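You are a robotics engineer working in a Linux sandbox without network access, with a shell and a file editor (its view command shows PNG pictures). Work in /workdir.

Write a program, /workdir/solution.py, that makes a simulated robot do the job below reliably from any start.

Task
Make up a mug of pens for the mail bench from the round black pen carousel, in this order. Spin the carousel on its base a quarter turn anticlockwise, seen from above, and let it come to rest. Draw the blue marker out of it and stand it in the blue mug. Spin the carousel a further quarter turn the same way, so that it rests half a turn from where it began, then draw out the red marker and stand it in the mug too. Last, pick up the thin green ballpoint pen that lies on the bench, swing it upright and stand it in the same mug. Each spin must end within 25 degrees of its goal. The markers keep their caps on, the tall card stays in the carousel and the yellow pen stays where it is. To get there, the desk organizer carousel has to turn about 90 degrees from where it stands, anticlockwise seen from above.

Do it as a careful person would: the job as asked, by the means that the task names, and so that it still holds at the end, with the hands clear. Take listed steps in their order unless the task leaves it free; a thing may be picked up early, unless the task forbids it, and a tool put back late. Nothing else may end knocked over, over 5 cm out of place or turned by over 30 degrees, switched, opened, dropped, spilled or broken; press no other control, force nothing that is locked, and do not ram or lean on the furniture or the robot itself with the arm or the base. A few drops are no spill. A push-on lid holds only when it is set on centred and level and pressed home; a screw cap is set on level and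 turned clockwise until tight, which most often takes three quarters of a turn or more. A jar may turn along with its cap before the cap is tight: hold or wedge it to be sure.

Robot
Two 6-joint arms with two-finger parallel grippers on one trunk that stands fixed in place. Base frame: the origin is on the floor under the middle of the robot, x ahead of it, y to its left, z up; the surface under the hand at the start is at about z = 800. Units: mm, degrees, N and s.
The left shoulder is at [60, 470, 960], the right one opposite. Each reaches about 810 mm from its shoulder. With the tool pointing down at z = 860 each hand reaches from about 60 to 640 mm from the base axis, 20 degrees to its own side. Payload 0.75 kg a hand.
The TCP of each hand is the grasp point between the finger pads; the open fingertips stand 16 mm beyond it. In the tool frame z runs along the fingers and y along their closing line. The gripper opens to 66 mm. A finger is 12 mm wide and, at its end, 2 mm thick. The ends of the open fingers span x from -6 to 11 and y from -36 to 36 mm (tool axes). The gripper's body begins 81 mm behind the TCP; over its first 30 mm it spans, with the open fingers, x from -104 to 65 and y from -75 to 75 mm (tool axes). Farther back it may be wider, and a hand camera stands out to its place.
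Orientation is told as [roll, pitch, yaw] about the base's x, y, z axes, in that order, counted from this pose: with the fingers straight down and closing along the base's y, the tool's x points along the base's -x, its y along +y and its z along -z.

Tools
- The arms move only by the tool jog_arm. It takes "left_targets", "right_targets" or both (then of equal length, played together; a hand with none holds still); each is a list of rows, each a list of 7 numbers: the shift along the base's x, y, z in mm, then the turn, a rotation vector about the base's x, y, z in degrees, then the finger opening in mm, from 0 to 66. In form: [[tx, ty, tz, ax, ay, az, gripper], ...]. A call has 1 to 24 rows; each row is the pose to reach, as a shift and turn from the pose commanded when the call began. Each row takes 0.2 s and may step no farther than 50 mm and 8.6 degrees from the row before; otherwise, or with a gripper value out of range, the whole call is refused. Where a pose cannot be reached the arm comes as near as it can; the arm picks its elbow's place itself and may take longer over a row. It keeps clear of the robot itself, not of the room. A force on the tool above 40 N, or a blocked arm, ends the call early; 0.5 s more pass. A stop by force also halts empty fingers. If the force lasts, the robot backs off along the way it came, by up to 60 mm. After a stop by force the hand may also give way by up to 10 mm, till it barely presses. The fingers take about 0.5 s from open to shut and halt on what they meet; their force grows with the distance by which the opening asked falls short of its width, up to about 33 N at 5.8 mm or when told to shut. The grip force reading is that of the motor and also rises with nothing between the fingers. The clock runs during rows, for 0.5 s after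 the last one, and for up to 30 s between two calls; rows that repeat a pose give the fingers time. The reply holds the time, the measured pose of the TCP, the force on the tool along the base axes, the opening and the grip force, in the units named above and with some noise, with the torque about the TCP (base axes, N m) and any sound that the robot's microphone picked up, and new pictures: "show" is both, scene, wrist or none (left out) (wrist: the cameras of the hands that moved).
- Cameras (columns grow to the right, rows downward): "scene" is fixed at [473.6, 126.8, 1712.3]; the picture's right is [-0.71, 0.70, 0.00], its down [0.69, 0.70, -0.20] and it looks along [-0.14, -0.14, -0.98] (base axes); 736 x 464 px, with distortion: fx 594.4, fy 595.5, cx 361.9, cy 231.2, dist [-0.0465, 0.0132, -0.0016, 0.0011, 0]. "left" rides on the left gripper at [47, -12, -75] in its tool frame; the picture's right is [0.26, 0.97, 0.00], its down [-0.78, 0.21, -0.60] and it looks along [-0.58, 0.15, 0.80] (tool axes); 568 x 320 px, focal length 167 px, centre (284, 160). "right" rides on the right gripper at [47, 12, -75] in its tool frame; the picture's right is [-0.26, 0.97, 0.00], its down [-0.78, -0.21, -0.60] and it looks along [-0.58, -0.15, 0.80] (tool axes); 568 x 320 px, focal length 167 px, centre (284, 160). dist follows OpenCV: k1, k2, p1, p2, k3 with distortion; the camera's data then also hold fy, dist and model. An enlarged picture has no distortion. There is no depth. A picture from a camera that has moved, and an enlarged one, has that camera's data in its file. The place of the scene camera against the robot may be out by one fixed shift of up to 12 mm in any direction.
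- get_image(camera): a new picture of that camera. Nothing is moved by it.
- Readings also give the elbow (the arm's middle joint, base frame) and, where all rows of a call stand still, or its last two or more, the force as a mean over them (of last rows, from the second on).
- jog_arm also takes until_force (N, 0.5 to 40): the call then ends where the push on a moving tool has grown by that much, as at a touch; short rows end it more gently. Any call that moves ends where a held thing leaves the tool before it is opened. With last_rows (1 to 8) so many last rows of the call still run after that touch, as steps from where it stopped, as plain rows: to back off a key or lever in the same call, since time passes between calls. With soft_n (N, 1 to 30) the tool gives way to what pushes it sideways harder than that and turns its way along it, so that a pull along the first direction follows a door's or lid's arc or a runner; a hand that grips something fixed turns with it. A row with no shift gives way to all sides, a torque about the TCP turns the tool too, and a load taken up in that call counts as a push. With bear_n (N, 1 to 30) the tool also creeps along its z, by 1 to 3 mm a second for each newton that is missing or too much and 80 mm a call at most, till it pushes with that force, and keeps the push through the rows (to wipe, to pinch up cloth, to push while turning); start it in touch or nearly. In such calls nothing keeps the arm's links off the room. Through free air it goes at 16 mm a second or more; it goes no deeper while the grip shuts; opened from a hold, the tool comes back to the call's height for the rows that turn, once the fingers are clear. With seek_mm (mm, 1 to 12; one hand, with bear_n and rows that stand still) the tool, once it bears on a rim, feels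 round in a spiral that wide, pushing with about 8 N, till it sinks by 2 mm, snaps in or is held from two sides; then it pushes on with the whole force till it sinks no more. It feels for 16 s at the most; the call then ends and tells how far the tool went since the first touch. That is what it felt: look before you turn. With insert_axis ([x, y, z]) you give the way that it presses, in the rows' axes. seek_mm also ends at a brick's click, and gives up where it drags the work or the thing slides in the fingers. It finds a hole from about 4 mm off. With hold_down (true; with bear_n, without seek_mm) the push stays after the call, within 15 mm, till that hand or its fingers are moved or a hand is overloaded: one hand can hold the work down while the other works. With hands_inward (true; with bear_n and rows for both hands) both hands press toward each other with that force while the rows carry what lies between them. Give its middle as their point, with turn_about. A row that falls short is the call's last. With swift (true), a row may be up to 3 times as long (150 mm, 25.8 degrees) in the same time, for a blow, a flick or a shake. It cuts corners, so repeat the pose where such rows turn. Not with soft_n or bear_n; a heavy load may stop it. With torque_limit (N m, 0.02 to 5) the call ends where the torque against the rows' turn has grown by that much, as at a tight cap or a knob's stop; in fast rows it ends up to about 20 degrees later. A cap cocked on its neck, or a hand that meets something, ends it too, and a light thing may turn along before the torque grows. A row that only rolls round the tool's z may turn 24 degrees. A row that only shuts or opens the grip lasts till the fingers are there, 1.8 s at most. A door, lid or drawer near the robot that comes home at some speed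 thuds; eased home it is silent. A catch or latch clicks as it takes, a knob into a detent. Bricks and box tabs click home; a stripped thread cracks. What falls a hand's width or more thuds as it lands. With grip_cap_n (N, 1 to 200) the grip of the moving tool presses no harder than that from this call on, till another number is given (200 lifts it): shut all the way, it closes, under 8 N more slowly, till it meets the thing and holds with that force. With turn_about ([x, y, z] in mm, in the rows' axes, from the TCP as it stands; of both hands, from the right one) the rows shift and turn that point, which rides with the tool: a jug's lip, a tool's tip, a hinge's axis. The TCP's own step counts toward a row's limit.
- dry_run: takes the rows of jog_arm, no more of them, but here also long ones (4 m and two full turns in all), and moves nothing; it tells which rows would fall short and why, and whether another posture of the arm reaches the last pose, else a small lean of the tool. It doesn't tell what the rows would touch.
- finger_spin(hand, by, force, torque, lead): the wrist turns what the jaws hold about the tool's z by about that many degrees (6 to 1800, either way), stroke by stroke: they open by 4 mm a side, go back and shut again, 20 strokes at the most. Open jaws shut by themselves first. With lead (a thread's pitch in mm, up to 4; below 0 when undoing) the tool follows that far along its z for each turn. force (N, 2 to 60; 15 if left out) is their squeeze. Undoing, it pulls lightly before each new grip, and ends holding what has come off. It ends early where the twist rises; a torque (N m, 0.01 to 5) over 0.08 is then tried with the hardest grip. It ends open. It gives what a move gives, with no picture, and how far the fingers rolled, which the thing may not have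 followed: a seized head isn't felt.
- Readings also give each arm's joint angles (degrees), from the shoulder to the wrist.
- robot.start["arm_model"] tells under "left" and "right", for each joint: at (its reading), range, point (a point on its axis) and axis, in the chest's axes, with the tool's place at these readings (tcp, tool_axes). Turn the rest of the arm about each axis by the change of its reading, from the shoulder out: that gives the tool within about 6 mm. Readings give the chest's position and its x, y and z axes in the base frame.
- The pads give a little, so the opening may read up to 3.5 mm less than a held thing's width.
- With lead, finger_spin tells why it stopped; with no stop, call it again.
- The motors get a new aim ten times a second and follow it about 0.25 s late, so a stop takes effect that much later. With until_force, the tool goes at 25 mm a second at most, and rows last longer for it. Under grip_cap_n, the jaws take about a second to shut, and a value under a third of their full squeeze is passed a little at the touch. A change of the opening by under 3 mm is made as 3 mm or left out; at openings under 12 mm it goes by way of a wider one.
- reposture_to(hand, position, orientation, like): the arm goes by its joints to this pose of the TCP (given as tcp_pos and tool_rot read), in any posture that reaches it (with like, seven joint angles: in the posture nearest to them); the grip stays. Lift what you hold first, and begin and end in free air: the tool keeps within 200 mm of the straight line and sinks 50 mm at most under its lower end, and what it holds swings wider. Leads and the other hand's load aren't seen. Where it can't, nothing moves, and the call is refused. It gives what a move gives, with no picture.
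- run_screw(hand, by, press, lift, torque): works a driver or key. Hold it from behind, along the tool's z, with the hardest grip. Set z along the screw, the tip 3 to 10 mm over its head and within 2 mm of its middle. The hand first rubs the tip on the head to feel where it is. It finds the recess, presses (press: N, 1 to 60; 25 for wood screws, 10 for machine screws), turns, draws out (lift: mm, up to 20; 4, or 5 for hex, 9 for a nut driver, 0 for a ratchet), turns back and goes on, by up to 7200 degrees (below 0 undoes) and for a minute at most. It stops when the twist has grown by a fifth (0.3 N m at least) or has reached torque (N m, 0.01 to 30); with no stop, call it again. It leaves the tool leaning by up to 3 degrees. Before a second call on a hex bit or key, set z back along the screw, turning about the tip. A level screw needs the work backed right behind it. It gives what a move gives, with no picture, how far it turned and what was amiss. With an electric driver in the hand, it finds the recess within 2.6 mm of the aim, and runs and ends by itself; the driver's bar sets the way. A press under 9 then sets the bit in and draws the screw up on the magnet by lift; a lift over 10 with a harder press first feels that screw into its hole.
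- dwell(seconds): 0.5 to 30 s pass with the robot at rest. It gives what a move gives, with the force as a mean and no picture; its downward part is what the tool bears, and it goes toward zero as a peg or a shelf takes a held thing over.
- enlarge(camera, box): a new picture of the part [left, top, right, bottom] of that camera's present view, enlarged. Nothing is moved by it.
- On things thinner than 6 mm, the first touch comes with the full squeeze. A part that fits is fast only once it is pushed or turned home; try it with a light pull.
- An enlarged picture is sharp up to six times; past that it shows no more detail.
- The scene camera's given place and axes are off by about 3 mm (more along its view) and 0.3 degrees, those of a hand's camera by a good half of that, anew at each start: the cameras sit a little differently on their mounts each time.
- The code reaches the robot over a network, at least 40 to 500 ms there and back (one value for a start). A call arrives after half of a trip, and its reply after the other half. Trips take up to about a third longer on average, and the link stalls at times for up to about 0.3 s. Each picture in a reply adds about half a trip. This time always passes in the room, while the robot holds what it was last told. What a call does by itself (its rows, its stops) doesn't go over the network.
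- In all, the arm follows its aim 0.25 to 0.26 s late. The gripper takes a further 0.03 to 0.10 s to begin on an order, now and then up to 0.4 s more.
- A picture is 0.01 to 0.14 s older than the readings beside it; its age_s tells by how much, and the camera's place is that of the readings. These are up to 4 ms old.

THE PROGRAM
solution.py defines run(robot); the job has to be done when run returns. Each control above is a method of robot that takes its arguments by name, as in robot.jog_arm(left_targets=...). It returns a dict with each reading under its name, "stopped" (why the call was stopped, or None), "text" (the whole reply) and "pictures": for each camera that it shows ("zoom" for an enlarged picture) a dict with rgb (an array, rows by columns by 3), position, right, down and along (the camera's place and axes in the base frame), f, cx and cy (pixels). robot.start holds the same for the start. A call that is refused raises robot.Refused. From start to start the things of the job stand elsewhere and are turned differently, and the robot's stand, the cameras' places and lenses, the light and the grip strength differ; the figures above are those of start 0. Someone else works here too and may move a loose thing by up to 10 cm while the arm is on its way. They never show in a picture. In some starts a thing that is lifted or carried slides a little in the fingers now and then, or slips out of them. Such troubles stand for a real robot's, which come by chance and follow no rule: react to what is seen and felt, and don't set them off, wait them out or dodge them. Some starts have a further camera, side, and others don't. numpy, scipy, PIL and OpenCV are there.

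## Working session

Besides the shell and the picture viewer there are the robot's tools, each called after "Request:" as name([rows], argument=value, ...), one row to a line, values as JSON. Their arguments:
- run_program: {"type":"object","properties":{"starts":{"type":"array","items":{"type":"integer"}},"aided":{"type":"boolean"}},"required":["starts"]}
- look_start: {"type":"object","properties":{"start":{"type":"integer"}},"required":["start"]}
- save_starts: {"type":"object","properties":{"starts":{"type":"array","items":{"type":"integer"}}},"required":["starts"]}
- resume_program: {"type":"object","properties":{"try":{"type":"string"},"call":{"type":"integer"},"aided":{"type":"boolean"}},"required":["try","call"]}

Start 0 reads:
time_s: 0.0
left_tcp_pos: [314.1, 164.8, 1097.9]
left_tool_rot: [0.5, 0.4, 0.0]
left_force: [1.0, 0.3, -0.9]
left_torque: [0.01, -0.01, -0.01]
left_finger_gap: 66.1
left_grasp_force: 0.1
left_joint angles: [50.2, 8.6, 0.0, 71.8, 0.0, 100.2, 50.2]
left_elbow: [125.8, 390.0, 1247.9]
right_tcp_pos: [325.7, -138.6, 1008.7]
right_tool_rot: [-0.7, 0.5, 0.1]
right_force: [-1.0, 0.0, -0.7]
right_torque: [0.02, -0.04, -0.02]
right_finger_gap: 66.1
right_grasp_force: 0.0
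right_joint angles: [51.3, 13.7, 0.0, 81.9, 0.0, 85.3, 51.2]
right_elbow: [140.9, -369.0, 1237.0]
chest position: [0.1, 0.0, 960.0]
chest axes: [[1.0, 0.0004, 0.0], [-0.0004, 1.0, 0.0], [0.0, 0.0, 1.0]]
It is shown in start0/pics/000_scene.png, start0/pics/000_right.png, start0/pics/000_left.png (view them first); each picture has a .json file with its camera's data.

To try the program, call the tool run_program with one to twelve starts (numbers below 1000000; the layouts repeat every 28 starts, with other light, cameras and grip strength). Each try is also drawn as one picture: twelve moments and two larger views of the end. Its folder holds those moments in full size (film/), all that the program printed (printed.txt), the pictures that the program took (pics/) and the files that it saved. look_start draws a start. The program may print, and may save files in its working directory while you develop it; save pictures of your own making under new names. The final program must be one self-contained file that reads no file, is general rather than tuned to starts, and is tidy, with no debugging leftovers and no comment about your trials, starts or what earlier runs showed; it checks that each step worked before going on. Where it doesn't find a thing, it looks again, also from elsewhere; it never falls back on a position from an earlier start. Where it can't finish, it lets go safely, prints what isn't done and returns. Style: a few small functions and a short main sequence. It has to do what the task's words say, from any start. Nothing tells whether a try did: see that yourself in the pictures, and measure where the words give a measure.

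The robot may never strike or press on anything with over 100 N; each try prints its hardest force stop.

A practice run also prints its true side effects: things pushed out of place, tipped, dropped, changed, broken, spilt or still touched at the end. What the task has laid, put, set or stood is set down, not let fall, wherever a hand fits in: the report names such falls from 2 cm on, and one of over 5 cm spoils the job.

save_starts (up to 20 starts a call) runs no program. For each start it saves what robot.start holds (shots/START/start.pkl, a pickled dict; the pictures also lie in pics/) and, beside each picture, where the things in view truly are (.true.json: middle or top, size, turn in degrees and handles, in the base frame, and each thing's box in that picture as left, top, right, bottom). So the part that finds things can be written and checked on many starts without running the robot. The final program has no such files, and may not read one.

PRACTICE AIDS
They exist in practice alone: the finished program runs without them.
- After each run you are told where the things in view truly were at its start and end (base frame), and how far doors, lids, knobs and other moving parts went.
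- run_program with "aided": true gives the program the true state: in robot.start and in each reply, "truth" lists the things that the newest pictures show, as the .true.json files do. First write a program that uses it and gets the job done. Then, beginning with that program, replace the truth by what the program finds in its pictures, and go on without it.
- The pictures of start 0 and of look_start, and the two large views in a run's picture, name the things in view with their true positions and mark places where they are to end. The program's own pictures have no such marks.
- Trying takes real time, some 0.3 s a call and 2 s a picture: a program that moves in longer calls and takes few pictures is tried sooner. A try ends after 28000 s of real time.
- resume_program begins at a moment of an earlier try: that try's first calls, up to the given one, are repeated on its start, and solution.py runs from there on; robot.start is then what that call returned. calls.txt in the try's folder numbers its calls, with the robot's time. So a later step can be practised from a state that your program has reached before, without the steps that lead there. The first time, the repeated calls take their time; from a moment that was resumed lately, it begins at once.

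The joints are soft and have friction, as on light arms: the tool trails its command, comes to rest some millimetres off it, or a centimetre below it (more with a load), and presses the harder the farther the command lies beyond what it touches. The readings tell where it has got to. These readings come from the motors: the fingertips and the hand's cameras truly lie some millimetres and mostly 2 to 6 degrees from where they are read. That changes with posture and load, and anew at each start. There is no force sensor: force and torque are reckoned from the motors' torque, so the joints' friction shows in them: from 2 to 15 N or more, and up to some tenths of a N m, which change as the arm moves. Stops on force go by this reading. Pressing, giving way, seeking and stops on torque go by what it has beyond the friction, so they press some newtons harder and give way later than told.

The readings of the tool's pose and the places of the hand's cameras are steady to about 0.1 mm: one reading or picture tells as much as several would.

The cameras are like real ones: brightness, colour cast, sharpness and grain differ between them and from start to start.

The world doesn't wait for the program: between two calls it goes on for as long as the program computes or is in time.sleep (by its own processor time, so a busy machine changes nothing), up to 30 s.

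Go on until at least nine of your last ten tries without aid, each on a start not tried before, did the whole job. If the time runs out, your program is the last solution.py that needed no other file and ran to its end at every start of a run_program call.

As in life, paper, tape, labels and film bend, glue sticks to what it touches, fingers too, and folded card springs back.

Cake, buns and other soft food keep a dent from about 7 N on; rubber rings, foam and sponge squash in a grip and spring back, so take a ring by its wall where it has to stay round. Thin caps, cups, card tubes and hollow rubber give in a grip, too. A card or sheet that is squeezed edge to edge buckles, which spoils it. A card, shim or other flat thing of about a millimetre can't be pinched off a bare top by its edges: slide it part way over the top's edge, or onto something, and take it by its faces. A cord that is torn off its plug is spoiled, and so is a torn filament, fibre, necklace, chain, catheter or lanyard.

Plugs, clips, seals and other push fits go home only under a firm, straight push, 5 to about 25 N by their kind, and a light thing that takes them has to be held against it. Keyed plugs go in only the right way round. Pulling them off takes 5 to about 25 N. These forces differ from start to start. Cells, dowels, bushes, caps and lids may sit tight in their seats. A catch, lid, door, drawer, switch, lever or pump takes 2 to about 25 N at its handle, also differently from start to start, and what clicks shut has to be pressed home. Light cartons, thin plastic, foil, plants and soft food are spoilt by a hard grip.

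```bash
cd /workdir; ls -laR . | head -50; cat start0/pics/*.json; nproc; python3 -c "import cv2, scipy, numpy; print(cv2.__version__, scipy.__version__, numpy.__version__)"; python3 --version
```

```text
.:
total 16
drwxr-xr-x  4 agent agent 4096 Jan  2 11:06 .
drwxr-xr-x 22 root  root  4096 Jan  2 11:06 ..
drwxr-xr-x  2 agent agent 4096 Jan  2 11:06 pics
drwxr-xr-x  3 agent agent 4096 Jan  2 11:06 start0

./pics:
total 8
drwxr-xr-x 2 agent agent 4096 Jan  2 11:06 .
drwxr-xr-x 4 agent agent 4096 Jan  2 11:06 ..

./start0:
total 12
drwxr-xr-x 3 agent agent 4096 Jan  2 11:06 .
drwxr-xr-x 4 agent agent 4096 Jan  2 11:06 ..
drwxr-xr-x 2 agent agent 4096 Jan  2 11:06 pics

./start0/pics:
total 944
drwxr-xr-x 2 agent agent   4096 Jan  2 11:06 .
drwxr-xr-x 3 agent agent   4096 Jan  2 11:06 ..
-rw-r--r-- 1 agent agent    196 Jan  1  1970 000_left.json
-rw-r--r-- 1 agent agent 255586 Jan  1  1970 000_left.png
-rw-r--r-- 1 agent agent    196 Jan  1  1970 000_right.json
-rw-r--r-- 1 agent agent 263129 Jan  1  1970 000_right.png
-rw-r--r-- 1 agent agent    274 Jan  1  1970 000_scene.json
-rw-r--r-- 1 agent agent 418387 Jan  1  1970 000_scene.png
{"position": [267.9, 151.1, 1174.1], "right": [-0.2568, 0.9665, 0.0088], "down": [0.7793, 0.2016, 0.5934], "along": [0.5717, 0.1593, -0.8048], "f": 167.1, "cx": 284.0, "cy": 160.0, "age_s": 0.083}{"position": [279.8, -125.6, 1083.3], "right": [0.2537, 0.9672, -0.0144], "down": [0.781, -0.196, 0.593], "along": [0.5707, -0.1617, -0.8051], "f": 167.1, "cx": 284.0, "cy": 160.0, "age_s": 0.087}{"position": [473.6, 126.8, 1712.3], "right": [-0.7093, 0.705, 0.0], "down": [0.6913, 0.6955, -0.1959], "along": [-0.1381, -0.1389, -0.9806], "f": 594.4, "cx": 361.9, "cy": 231.2, "fy": 595.5, "dist": [-0.0465, 0.0132, -0.0016, 0.0011, 0], "model": "radial",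 "age_s": 0.104}2
4.12.0 1.16.1 2.3.5
Python 3.13.15
```

View /workdir/start0/pics/000_scene.png

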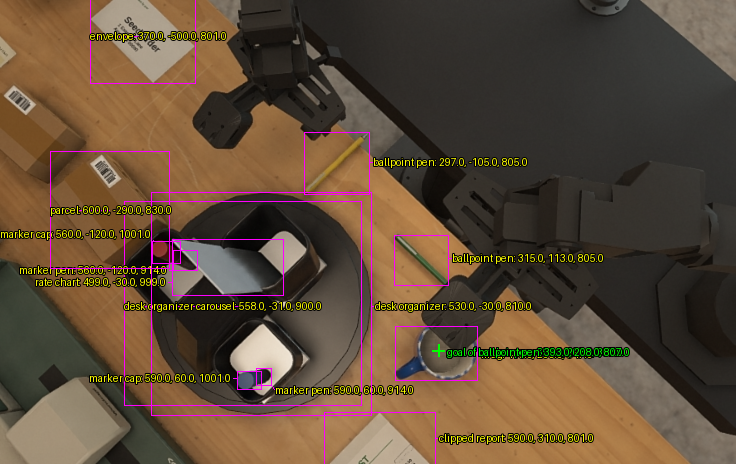

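View /workdir/start0/pics/000_right.png

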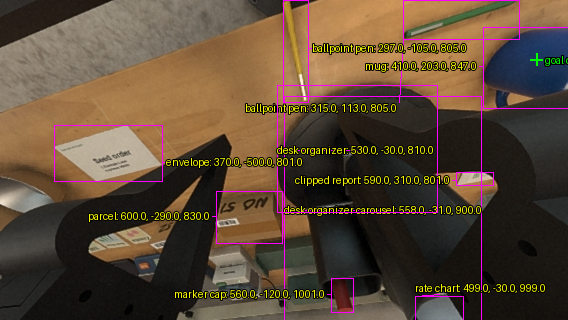

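View /workdir/start0/pics/000_left.png

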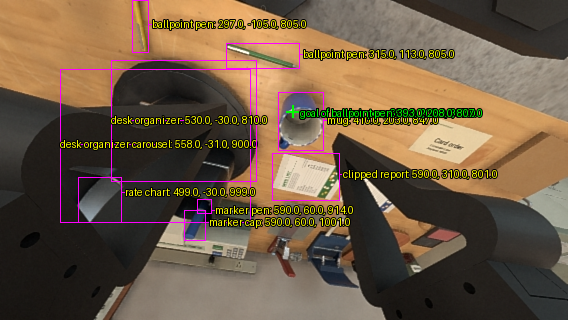

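Request:
save_starts(starts=[0,1,2,3,4,5,6,7,8,9,10,11,12,13,14,15,16,17,18,19])

```text
shots/0: start.pkl, pics/000_scene.true.json, pics/000_right.true.json, pics/000_left.true.json
shots/1: start.pkl, pics/000_scene.true.json, pics/000_right.true.json, pics/000_left.true.json, pics/000_side.true.json
shots/2: start.pkl, pics/000_scene.true.json, pics/000_right.true.json, pics/000_left.true.json
shots/3: start.pkl, pics/000_scene.true.json, pics/000_right.true.json, pics/000_left.true.json, pics/000_side.true.json
shots/4: start.pkl, pics/000_scene.true.json, pics/000_right.true.json, pics/000_left.true.json, pics/000_side.true.json
shots/5: start.pkl, pics/000_scene.true.json, pics/000_right.true.json, pics/000_left.true.json, pics/000_side.true.json
shots/6: start.pkl, pics/000_scene.true.json, pics/000_right.true.json, pics/000_left.true.json, pics/000_side.true.json
shots/7: start.pkl, pics/000_scene.true.json, pics/000_right.true.json, pics/000_left.true.json, pics/000_side.true.json
shots/8: start.pkl, pics/000_scene.true.json, pics/000_right.true.json, pics/000_left.true.json, pics/000_side.true.json
shots/9: start.pkl, pics/000_scene.true.json, pics/000_right.true.json, pics/000_left.true.json, pics/000_side.true.json
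shots/10: start.pkl, pics/000_scene.true.json, pics/000_right.true.json, pics/000_left.true.json, pics/000_side.true.json
shots/11: start.pkl, pics/000_scene.true.json, pics/000_right.true.json, pics/000_left.true.json, pics/000_side.true.json
shots/12: start.pkl, pics/000_scene.true.json, pics/000_right.true.json, pics/000_left.true.json, pics/000_side.true.json
shots/13: start.pkl, pics/000_scene.true.json, pics/000_right.true.json, pics/000_left.true.json
shots/14: start.pkl, pics/000_scene.true.json, pics/000_right.true.json, pics/000_left.true.json, pics/000_side.true.json
shots/15: start.pkl, pics/000_scene.true.json, pics/000_right.true.json, pics/000_left.true.json, pics/000_side.true.json
shots/16: start.pkl, pics/000_scene.true.json, pics/000_right.true.json, pics/000_left.true.json, pics/000_side.true.json
shots/17: start.pkl, pics/000_scene.true.json, pics/000_right.true.json, pics/000_left.true.json, pics/000_side.true.json
shots/18: start.pkl, pics/000_scene.true.json, pics/000_right.true.json, pics/000_left.true.json, pics/000_side.true.json
shots/19: start.pkl, pics/000_scene.true.json, pics/000_right.true.json, pics/000_left.true.json, pics/000_side.true.json
```

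Request:
save_starts(starts=[20,21,22,23,24,25,26,27,28,29,30,31,32,33,34,35,36,37,38,39])

```text
shots/20: start.pkl, pics/000_scene.true.json, pics/000_right.true.json, pics/000_left.true.json, pics/000_side.true.json
shots/21: start.pkl, pics/000_scene.true.json, pics/000_right.true.json, pics/000_left.true.json, pics/000_side.true.json
shots/22: start.pkl, pics/000_scene.true.json, pics/000_right.true.json, pics/000_left.true.json, pics/000_side.true.json
shots/23: start.pkl, pics/000_scene.true.json, pics/000_right.true.json, pics/000_left.true.json, pics/000_side.true.json
shots/24: start.pkl, pics/000_scene.true.json, pics/000_right.true.json, pics/000_left.true.json, pics/000_side.true.json
shots/25: start.pkl, pics/000_scene.true.json, pics/000_right.true.json, pics/000_left.true.json, pics/000_side.true.json
shots/26: start.pkl, pics/000_scene.true.json, pics/000_right.true.json, pics/000_left.true.json, pics/000_side.true.json
shots/27: start.pkl, pics/000_scene.true.json, pics/000_right.true.json, pics/000_left.true.json, pics/000_side.true.json
shots/28: start.pkl, pics/000_scene.true.json, pics/000_right.true.json, pics/000_left.true.json, pics/000_side.true.json
shots/29: start.pkl, pics/000_scene.true.json, pics/000_right.true.json, pics/000_left.true.json, pics/000_side.true.json
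shots/30: start.pkl, pics/000_scene.true.json, pics/000_right.true.json, pics/000_left.true.json, pics/000_side.true.json
shots/31: start.pkl, pics/000_scene.true.json, pics/000_right.true.json, pics/000_left.true.json, pics/000_side.true.json
shots/32: start.pkl, pics/000_scene.true.json, pics/000_right.true.json, pics/000_left.true.json, pics/000_side.true.json
shots/33: start.pkl, pics/000_scene.true.json, pics/000_right.true.json, pics/000_left.true.json
shots/34: start.pkl, pics/000_scene.true.json, pics/000_right.true.json, pics/000_left.true.json, pics/000_side.true.json
shots/35: start.pkl, pics/000_scene.true.json, pics/000_right.true.json, pics/000_left.true.json
shots/36: start.pkl, pics/000_scene.true.json, pics/000_right.true.json, pics/000_left.true.json
shots/37: start.pkl, pics/000_scene.true.json, pics/000_right.true.json, pics/000_left.true.json, pics/000_side.true.json
shots/38: start.pkl, pics/000_scene.true.json, pics/000_right.true.json, pics/000_left.true.json
shots/39: start.pkl, pics/000_scene.true.json, pics/000_right.true.json, pics/000_left.true.json, pics/000_side.true.json
```

```bash
cd /workdir; ls shots/1 shots/1/pics; cat shots/0/pics/000_scene.true.json; echo; python3 -c "
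import pickle
d=pickle.load(open('shots/1/start.pkl','rb'))
for k,v in d.items():
    if k=='pictures':
        for c,p in v.items(): print(c,{a:(b if a!='rgb' else b.shape) for a,b in p.items()})
    else: print(k,':',v)
"
```

```text
shots/1:
pics
start.pkl

shots/1/pics:
000_left.json
000_left.png
000_left.true.json
000_right.json
000_right.png
000_right.true.json
000_scene.json
000_scene.png
000_scene.true.json
000_side.json
000_side.png
000_side.true.json
{"time_s": 0.0, "things": [{"name": "desk organizer carousel", "centre": [558.0, -31.0, 900.0], "moves": "turns", "axis": [0.0, 0.0, 1.0], "pivot": [530.0, -30.0, 820.0], "now": 0.0, "shut_open": [0.0, 360.0], "box": [124, 201, 361, 405]}, {"name": "marker pen", "centre": [590.0, 60.0, 914.0], "size": [17.0, 17.0, 176.0], "yaw": -180.0, "tilt": 0, "foot_top_z": [826.0, 1002.0], "box": [256, 368, 271, 385]}, {"name": "mug", "top": [393.0, 208.0, 807.0], "size": [51.0, 51.0], "yaw": -16.0}, {"name": "marker pen", "centre": [560.0, -120.0, 914.0], "size": [17.0, 17.0, 176.0], "yaw": -180.0, "tilt": 0, "foot_top_z": [826.0, 1002.0], "box": [173, 250, 197, 270]}, {"name": "ballpoint pen", "centre": [315.0, 113.0, 805.0], "size": [140.0, 10.0, 10.0], "yaw": 91.0, "tilt": 0, "foot_top_z": [800.0, 810.0], "box": [394, 235, 448, 285]}, {"name": "rate chart", "centre": [499.0, -30.0, 999.0], "size": [70.0, 2.0, 350.0], "yaw": 90.0, "tilt": 9, "foot_top_z": [826.0, 1172.0], "box": [172, 239, 283, 295]}, {"name": "ballpoint pen", "centre": [297.0, -105.0, 805.0], "size": [140.0, 10.0, 10.0], "yaw": -180.0, "tilt": 0, "foot_top_z": [800.0, 810.0], "box": [304, 132, 369, 194]}, {"name": "marker cap", "centre": [560.0, -120.0, 1001.0], "size": [19.0, 19.0, 50.0], "yaw": -180.0, "tilt": 0, "foot_top_z": [976.0, 1026.0], "box": [152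, 241, 180, 263]}, {"name": "mug", "centre": [410.0, 203.0, 847.0], "size": [116.0, 78.0, 95.0], "yaw": -16.0, "tilt": 0, "foot_top_z": [800.0, 895.0], "handles": [[462.0, 189.0, 855.0]], "box": [395, 326, 477, 380]}, {"name": "desk organizer", "centre": [530.0, -30.0, 810.0], "size": [330.0, 330.0, 20.0], "yaw": 90.0, "tilt": 0, "foot_top_z": [800.0, 820.0], "box": [151, 192, 371, 415]}, {"name": "marker cap", "centre": [590.0, 60.0, 1001.0], "size": [19.0, 19.0, 50.0], "yaw": -180.0, "tilt": 0, "foot_top_z": [976.0, 1026.0], "box": [237, 371, 261, 389]}, {"name": "parcel", "centre": [600.0, -290.0, 830.0], "size": [140.0, 100.0, 60.0], "yaw": -94.0, "tilt": 0, "foot_top_z": [800.0, 860.0], "box": [50, 151, 169, 268]}, {"name": "envelope", "centre": [370.0, -500.0, 801.0], "size": [165.0, 92.0, 1.0], "yaw": 90.0, "tilt": 0, "foot_top_z": [800.0, 801.0], "box": [90, -7, 195, 83]}, {"name": "clipped report", "centre": [590.0, 310.0, 801.0], "size": [140.0, 200.0, 3.0], "yaw": -180.0, "tilt": 0, "foot_top_z": [800.0, 803.0], "box": [324, 412, 435, 469]}]}
stopped : None
text : time_s: 0.0
left_tcp_pos: [370.1, 194.1, 1009.1]
left_tool_rot: [0.4, 0.6, 0.0]
left_force: [-0.1, -0.4, -0.1]
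left_torque: [0.03, 0.01, 0.01]
left_finger_gap: 65.9
left_grasp_force: 0.0
left_joint angles: [41.6, 11.8, 0.0, 84.4, 0.1, 84.5, 41.6]
left_elbow: [148.9, 389.9, 1241.1]
right_tcp_pos: [324.3, -142.7, 1008.6]
right_tool_rot: [-0.6, 0.5, 0.1]
right_force: [-0.8, -1.0, 0.4]
right_torque: [-0.02, 0.01, -0.02]
right_finger_gap: 65.9
right_grasp_force: 0.1
right_joint angles: [51.1, 12.9, 0.0, 83.0, 0.0, 84.9, 51.0]
right_elbow: [138.8, -372.9, 1238.9]
chest position: [-0.2, -0.1, 960.0]
chest axes: [[1.0, 0.0004, 0.0], [-0.0004, 1.0, 0.0], [0.0, 0.0, 1.0]]
time_s : 0.0
left_tcp_pos : [370.1, 194.1, 1009.1]
left_tool_rot : [0.4, 0.6, 0.0]
left_force : [-0.1, -0.4, -0.1]
left_torque : [0.03, 0.01, 0.01]
left_finger_gap : 65.9
left_grasp_force : 0.0
left_joint angles : [41.6, 11.8, 0.0, 84.4, 0.1, 84.5, 41.6]
left_elbow : [148.9, 389.9, 1241.1]
right_tcp_pos : [324.3, -142.7, 1008.6]
right_tool_rot : [-0.6, 0.5, 0.1]
right_force : [-0.8, -1.0, 0.4]
right_torque : [-0.02, 0.01, -0.02]
right_finger_gap : 65.9
right_grasp_force : 0.1
right_joint angles : [51.1, 12.9, 0.0, 83.0, 0.0, 84.9, 51.0]
right_elbow : [138.8, -372.9, 1238.9]
chest position : [-0.2, -0.1, 960.0]
chest axes : [[1.0, 0.0004, 0.0], [-0.0004, 1.0, 0.0], [0.0, 0.0, 1.0]]
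scene {'position': array([ 776.1,  255.8, 1594.4]), 'right': array([-0.6325,  0.7745,  0.    ]), 'down': array([ 0.6393,  0.5221, -0.5645]), 'along': array([-0.4372, -0.3571, -0.8254]), 'f': 543.0, 'cx': 361.9, 'cy': 231.2, 'fy': 544.0, 'dist': array([-0.0465,  0.0132, -0.0016,  0.0011,  0.    ]), 'model': 'radial', 'age_s': 0.028, 'rgb': (464, 736, 3)}
right {'position': array([ 278.5, -129.3, 1082.8]), 'right': array([ 0.2533,  0.9673, -0.0127]), 'down': array([ 0.7813, -0.1968,  0.5923]), 'along': array([ 0.5705, -0.16  , -0.8056]), 'f': 167.1, 'cx': 284.0, 'cy': 160.0, 'age_s': 0.047, 'rgb': (320, 568, 3)}
left {'position': array([ 324.4,  180.4, 1085.7]), 'right': array([-0.257 ,  0.9664,  0.01  ]), 'down': array([0.7817, 0.2018, 0.5902]), 'along': array([ 0.5683,  0.1595, -0.8072]), 'f': 167.1, 'cx': 284.0, 'cy': 160.0, 'age_s': 0.052, 'rgb': (320, 568, 3)}
side {'position': array([ 363.8,  195.5, 2084.9]), 'right': array([-0.997, -0.078,  0.   ]), 'down': array([-0.0774,  0.9893, -0.1239]), 'along': array([ 0.0097, -0.1235, -0.9923]), 'f': 508.5, 'cx': 325.9, 'cy': 199.8, 'fy': 508.0, 'dist': array([-0.0481,  0.026 , -0.0007,  0.0008,  0.    ]), 'model': 'radial', 'age_s': 0.046, 'rgb': (400, 648, 3)}
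arm_model : {'left': {'at': [41.64, 11.82, 0.0, 84.44, 0.09, 84.51, 41.58], 'range': [[-175.0, 175.0], [-104.0, 70.0], [0.0, 0.0], [2.0, 178.0], [-175.0, 175.0], [-105.0, 126.0], [-175.0, 175.0]], 'point': [[60.0, 470.0, -48.0], [60.0, 470.0, 0.0], [60.0, 470.0, 0.0], [149.5, 390.4, 281.4], [298.1, 258.3, 259.6], [372.3, 192.3, 248.7], [371.2, 193.1, 144.0]], 'axis': [[0.0, 0.0, -1.0], [0.6645, 0.7473, 0.0], [0.0, 0.0, 0.0], [0.6645, 0.7473, 0.0], [-0.7429, 0.6605, 0.109], [0.6643, 0.7474, -0.0016], [0.0111, -0.0077, 0.9999]], 'slides': [False, False, False, False, False, False, False], 'tcp': [370.2, 193.8, 49.0], 'tool_axes': [[-0.9999, 0.0001, 0.0103], [0.0002, 1.0, 0.0077], [-0.0103, 0.0077, -0.9999]]}, 'right': {'at': [51.07, 12.88, 0.0, 83.03, 0.03, 84.9, 50.95], 'range': [[-175.0, 175.0], [-104.0, 70.0], [0.0, 0.0], [2.0, 178.0], [-175.0, 175.0], [-105.0, 126.0], [-175.0, 175.0]], 'point': [[60.0, -470.0, -48.1], [60.0, -470.0, 0.0], [60.0, -470.0, 0.0], [138.5, -372.8, 279.2], [263.5, -218.0, 258.6], [326.0, -140.7, 248.3], [325.0, -141.8, 143.5]], 'axis': [[0.0, 0.0, 1.0], [-0.7779, 0.6283, 0.0], [0.0, 0.0, 0.0], [-0.7779, 0.6283, 0.0], [0.625, 0.7738, -0.103], [-0.7779, 0.6284, 0.0005], [-0.0093, -0.0106, -0.9999]], 'slides': [False, False, False, False, False, False, False], 'tcp': [324.2, -142.8, 48.5], 'tool_axes': [[-1.0, -0.0012, 0.0085], [-0.0013, 0.9999, -0.0106], [-0.0085, -0.0106, -0.9999]]}}
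```

```bash
cd /workdir; mkdir -p my; cat > my/montage.py <<'E'
import sys, cv2, numpy as np
def montage(ims, cols, w=None, labels=None):
    if w is None: w=ims[0].shape[1]
    h=int(ims[0].shape[0]*w/ims[0].shape[1])
    out=[]
    for i,im in enumerate(ims):
        s=min(w/im.shape[1],h/im.shape[0])
        r=cv2.resize(im,(int(im.shape[1]*s),int(im.shape[0]*s)),interpolation=cv2.INTER_AREA if s<1 else cv2.INTER_CUBIC)
        c=np.zeros((h,w,3),np.uint8); c[:r.shape[0],:r.shape[1]]=r
        if labels: cv2.putText(c,str(labels[i]),(4,18),0,0.6,(0,255,255),2)
        out.append(c)
    while len(out)%cols: out.append(np.zeros_like(out[0]))
    return np.vstack([np.hstack(out[i:i+cols]) for i in range(0,len(out),cols)])
if __name__=='__main__':
    o,cols,w=sys.argv[1],int(sys.argv[2]),int(sys.argv[3])
    fs=sys.argv[4:]
    cv2.imwrite(o,montage([cv2.imread(f) for f in fs],cols,w,[f.replace('/pics','').replace('.png','')[-22:] for f in fs]))
E
python3 my/montage.py my/a.png 3 620 $(for i in 0 1 2 3 4 5 6 7 8 9 10 11; do echo shots/$i/pics/000_scene.png; done)
python3 my/montage.py my/b.png 3 620 $(for i in 12 13 14 15 16 17 18 19 20 21 22 23; do echo shots/$i/pics/000_scene.png; done)
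python3 my/montage.py my/c.png 3 620 $(for i in 24 25 26 27 28 29 30 31 32 33 34 35; do echo shots/$i/pics/000_scene.png; done)
python3 my/montage.py my/d.png 3 620 $(for i in 1 3 4 5 6 7 8 9 10 11 12 14; do echo shots/$i/pics/000_side.png; done)

```

```text
(no output)
```

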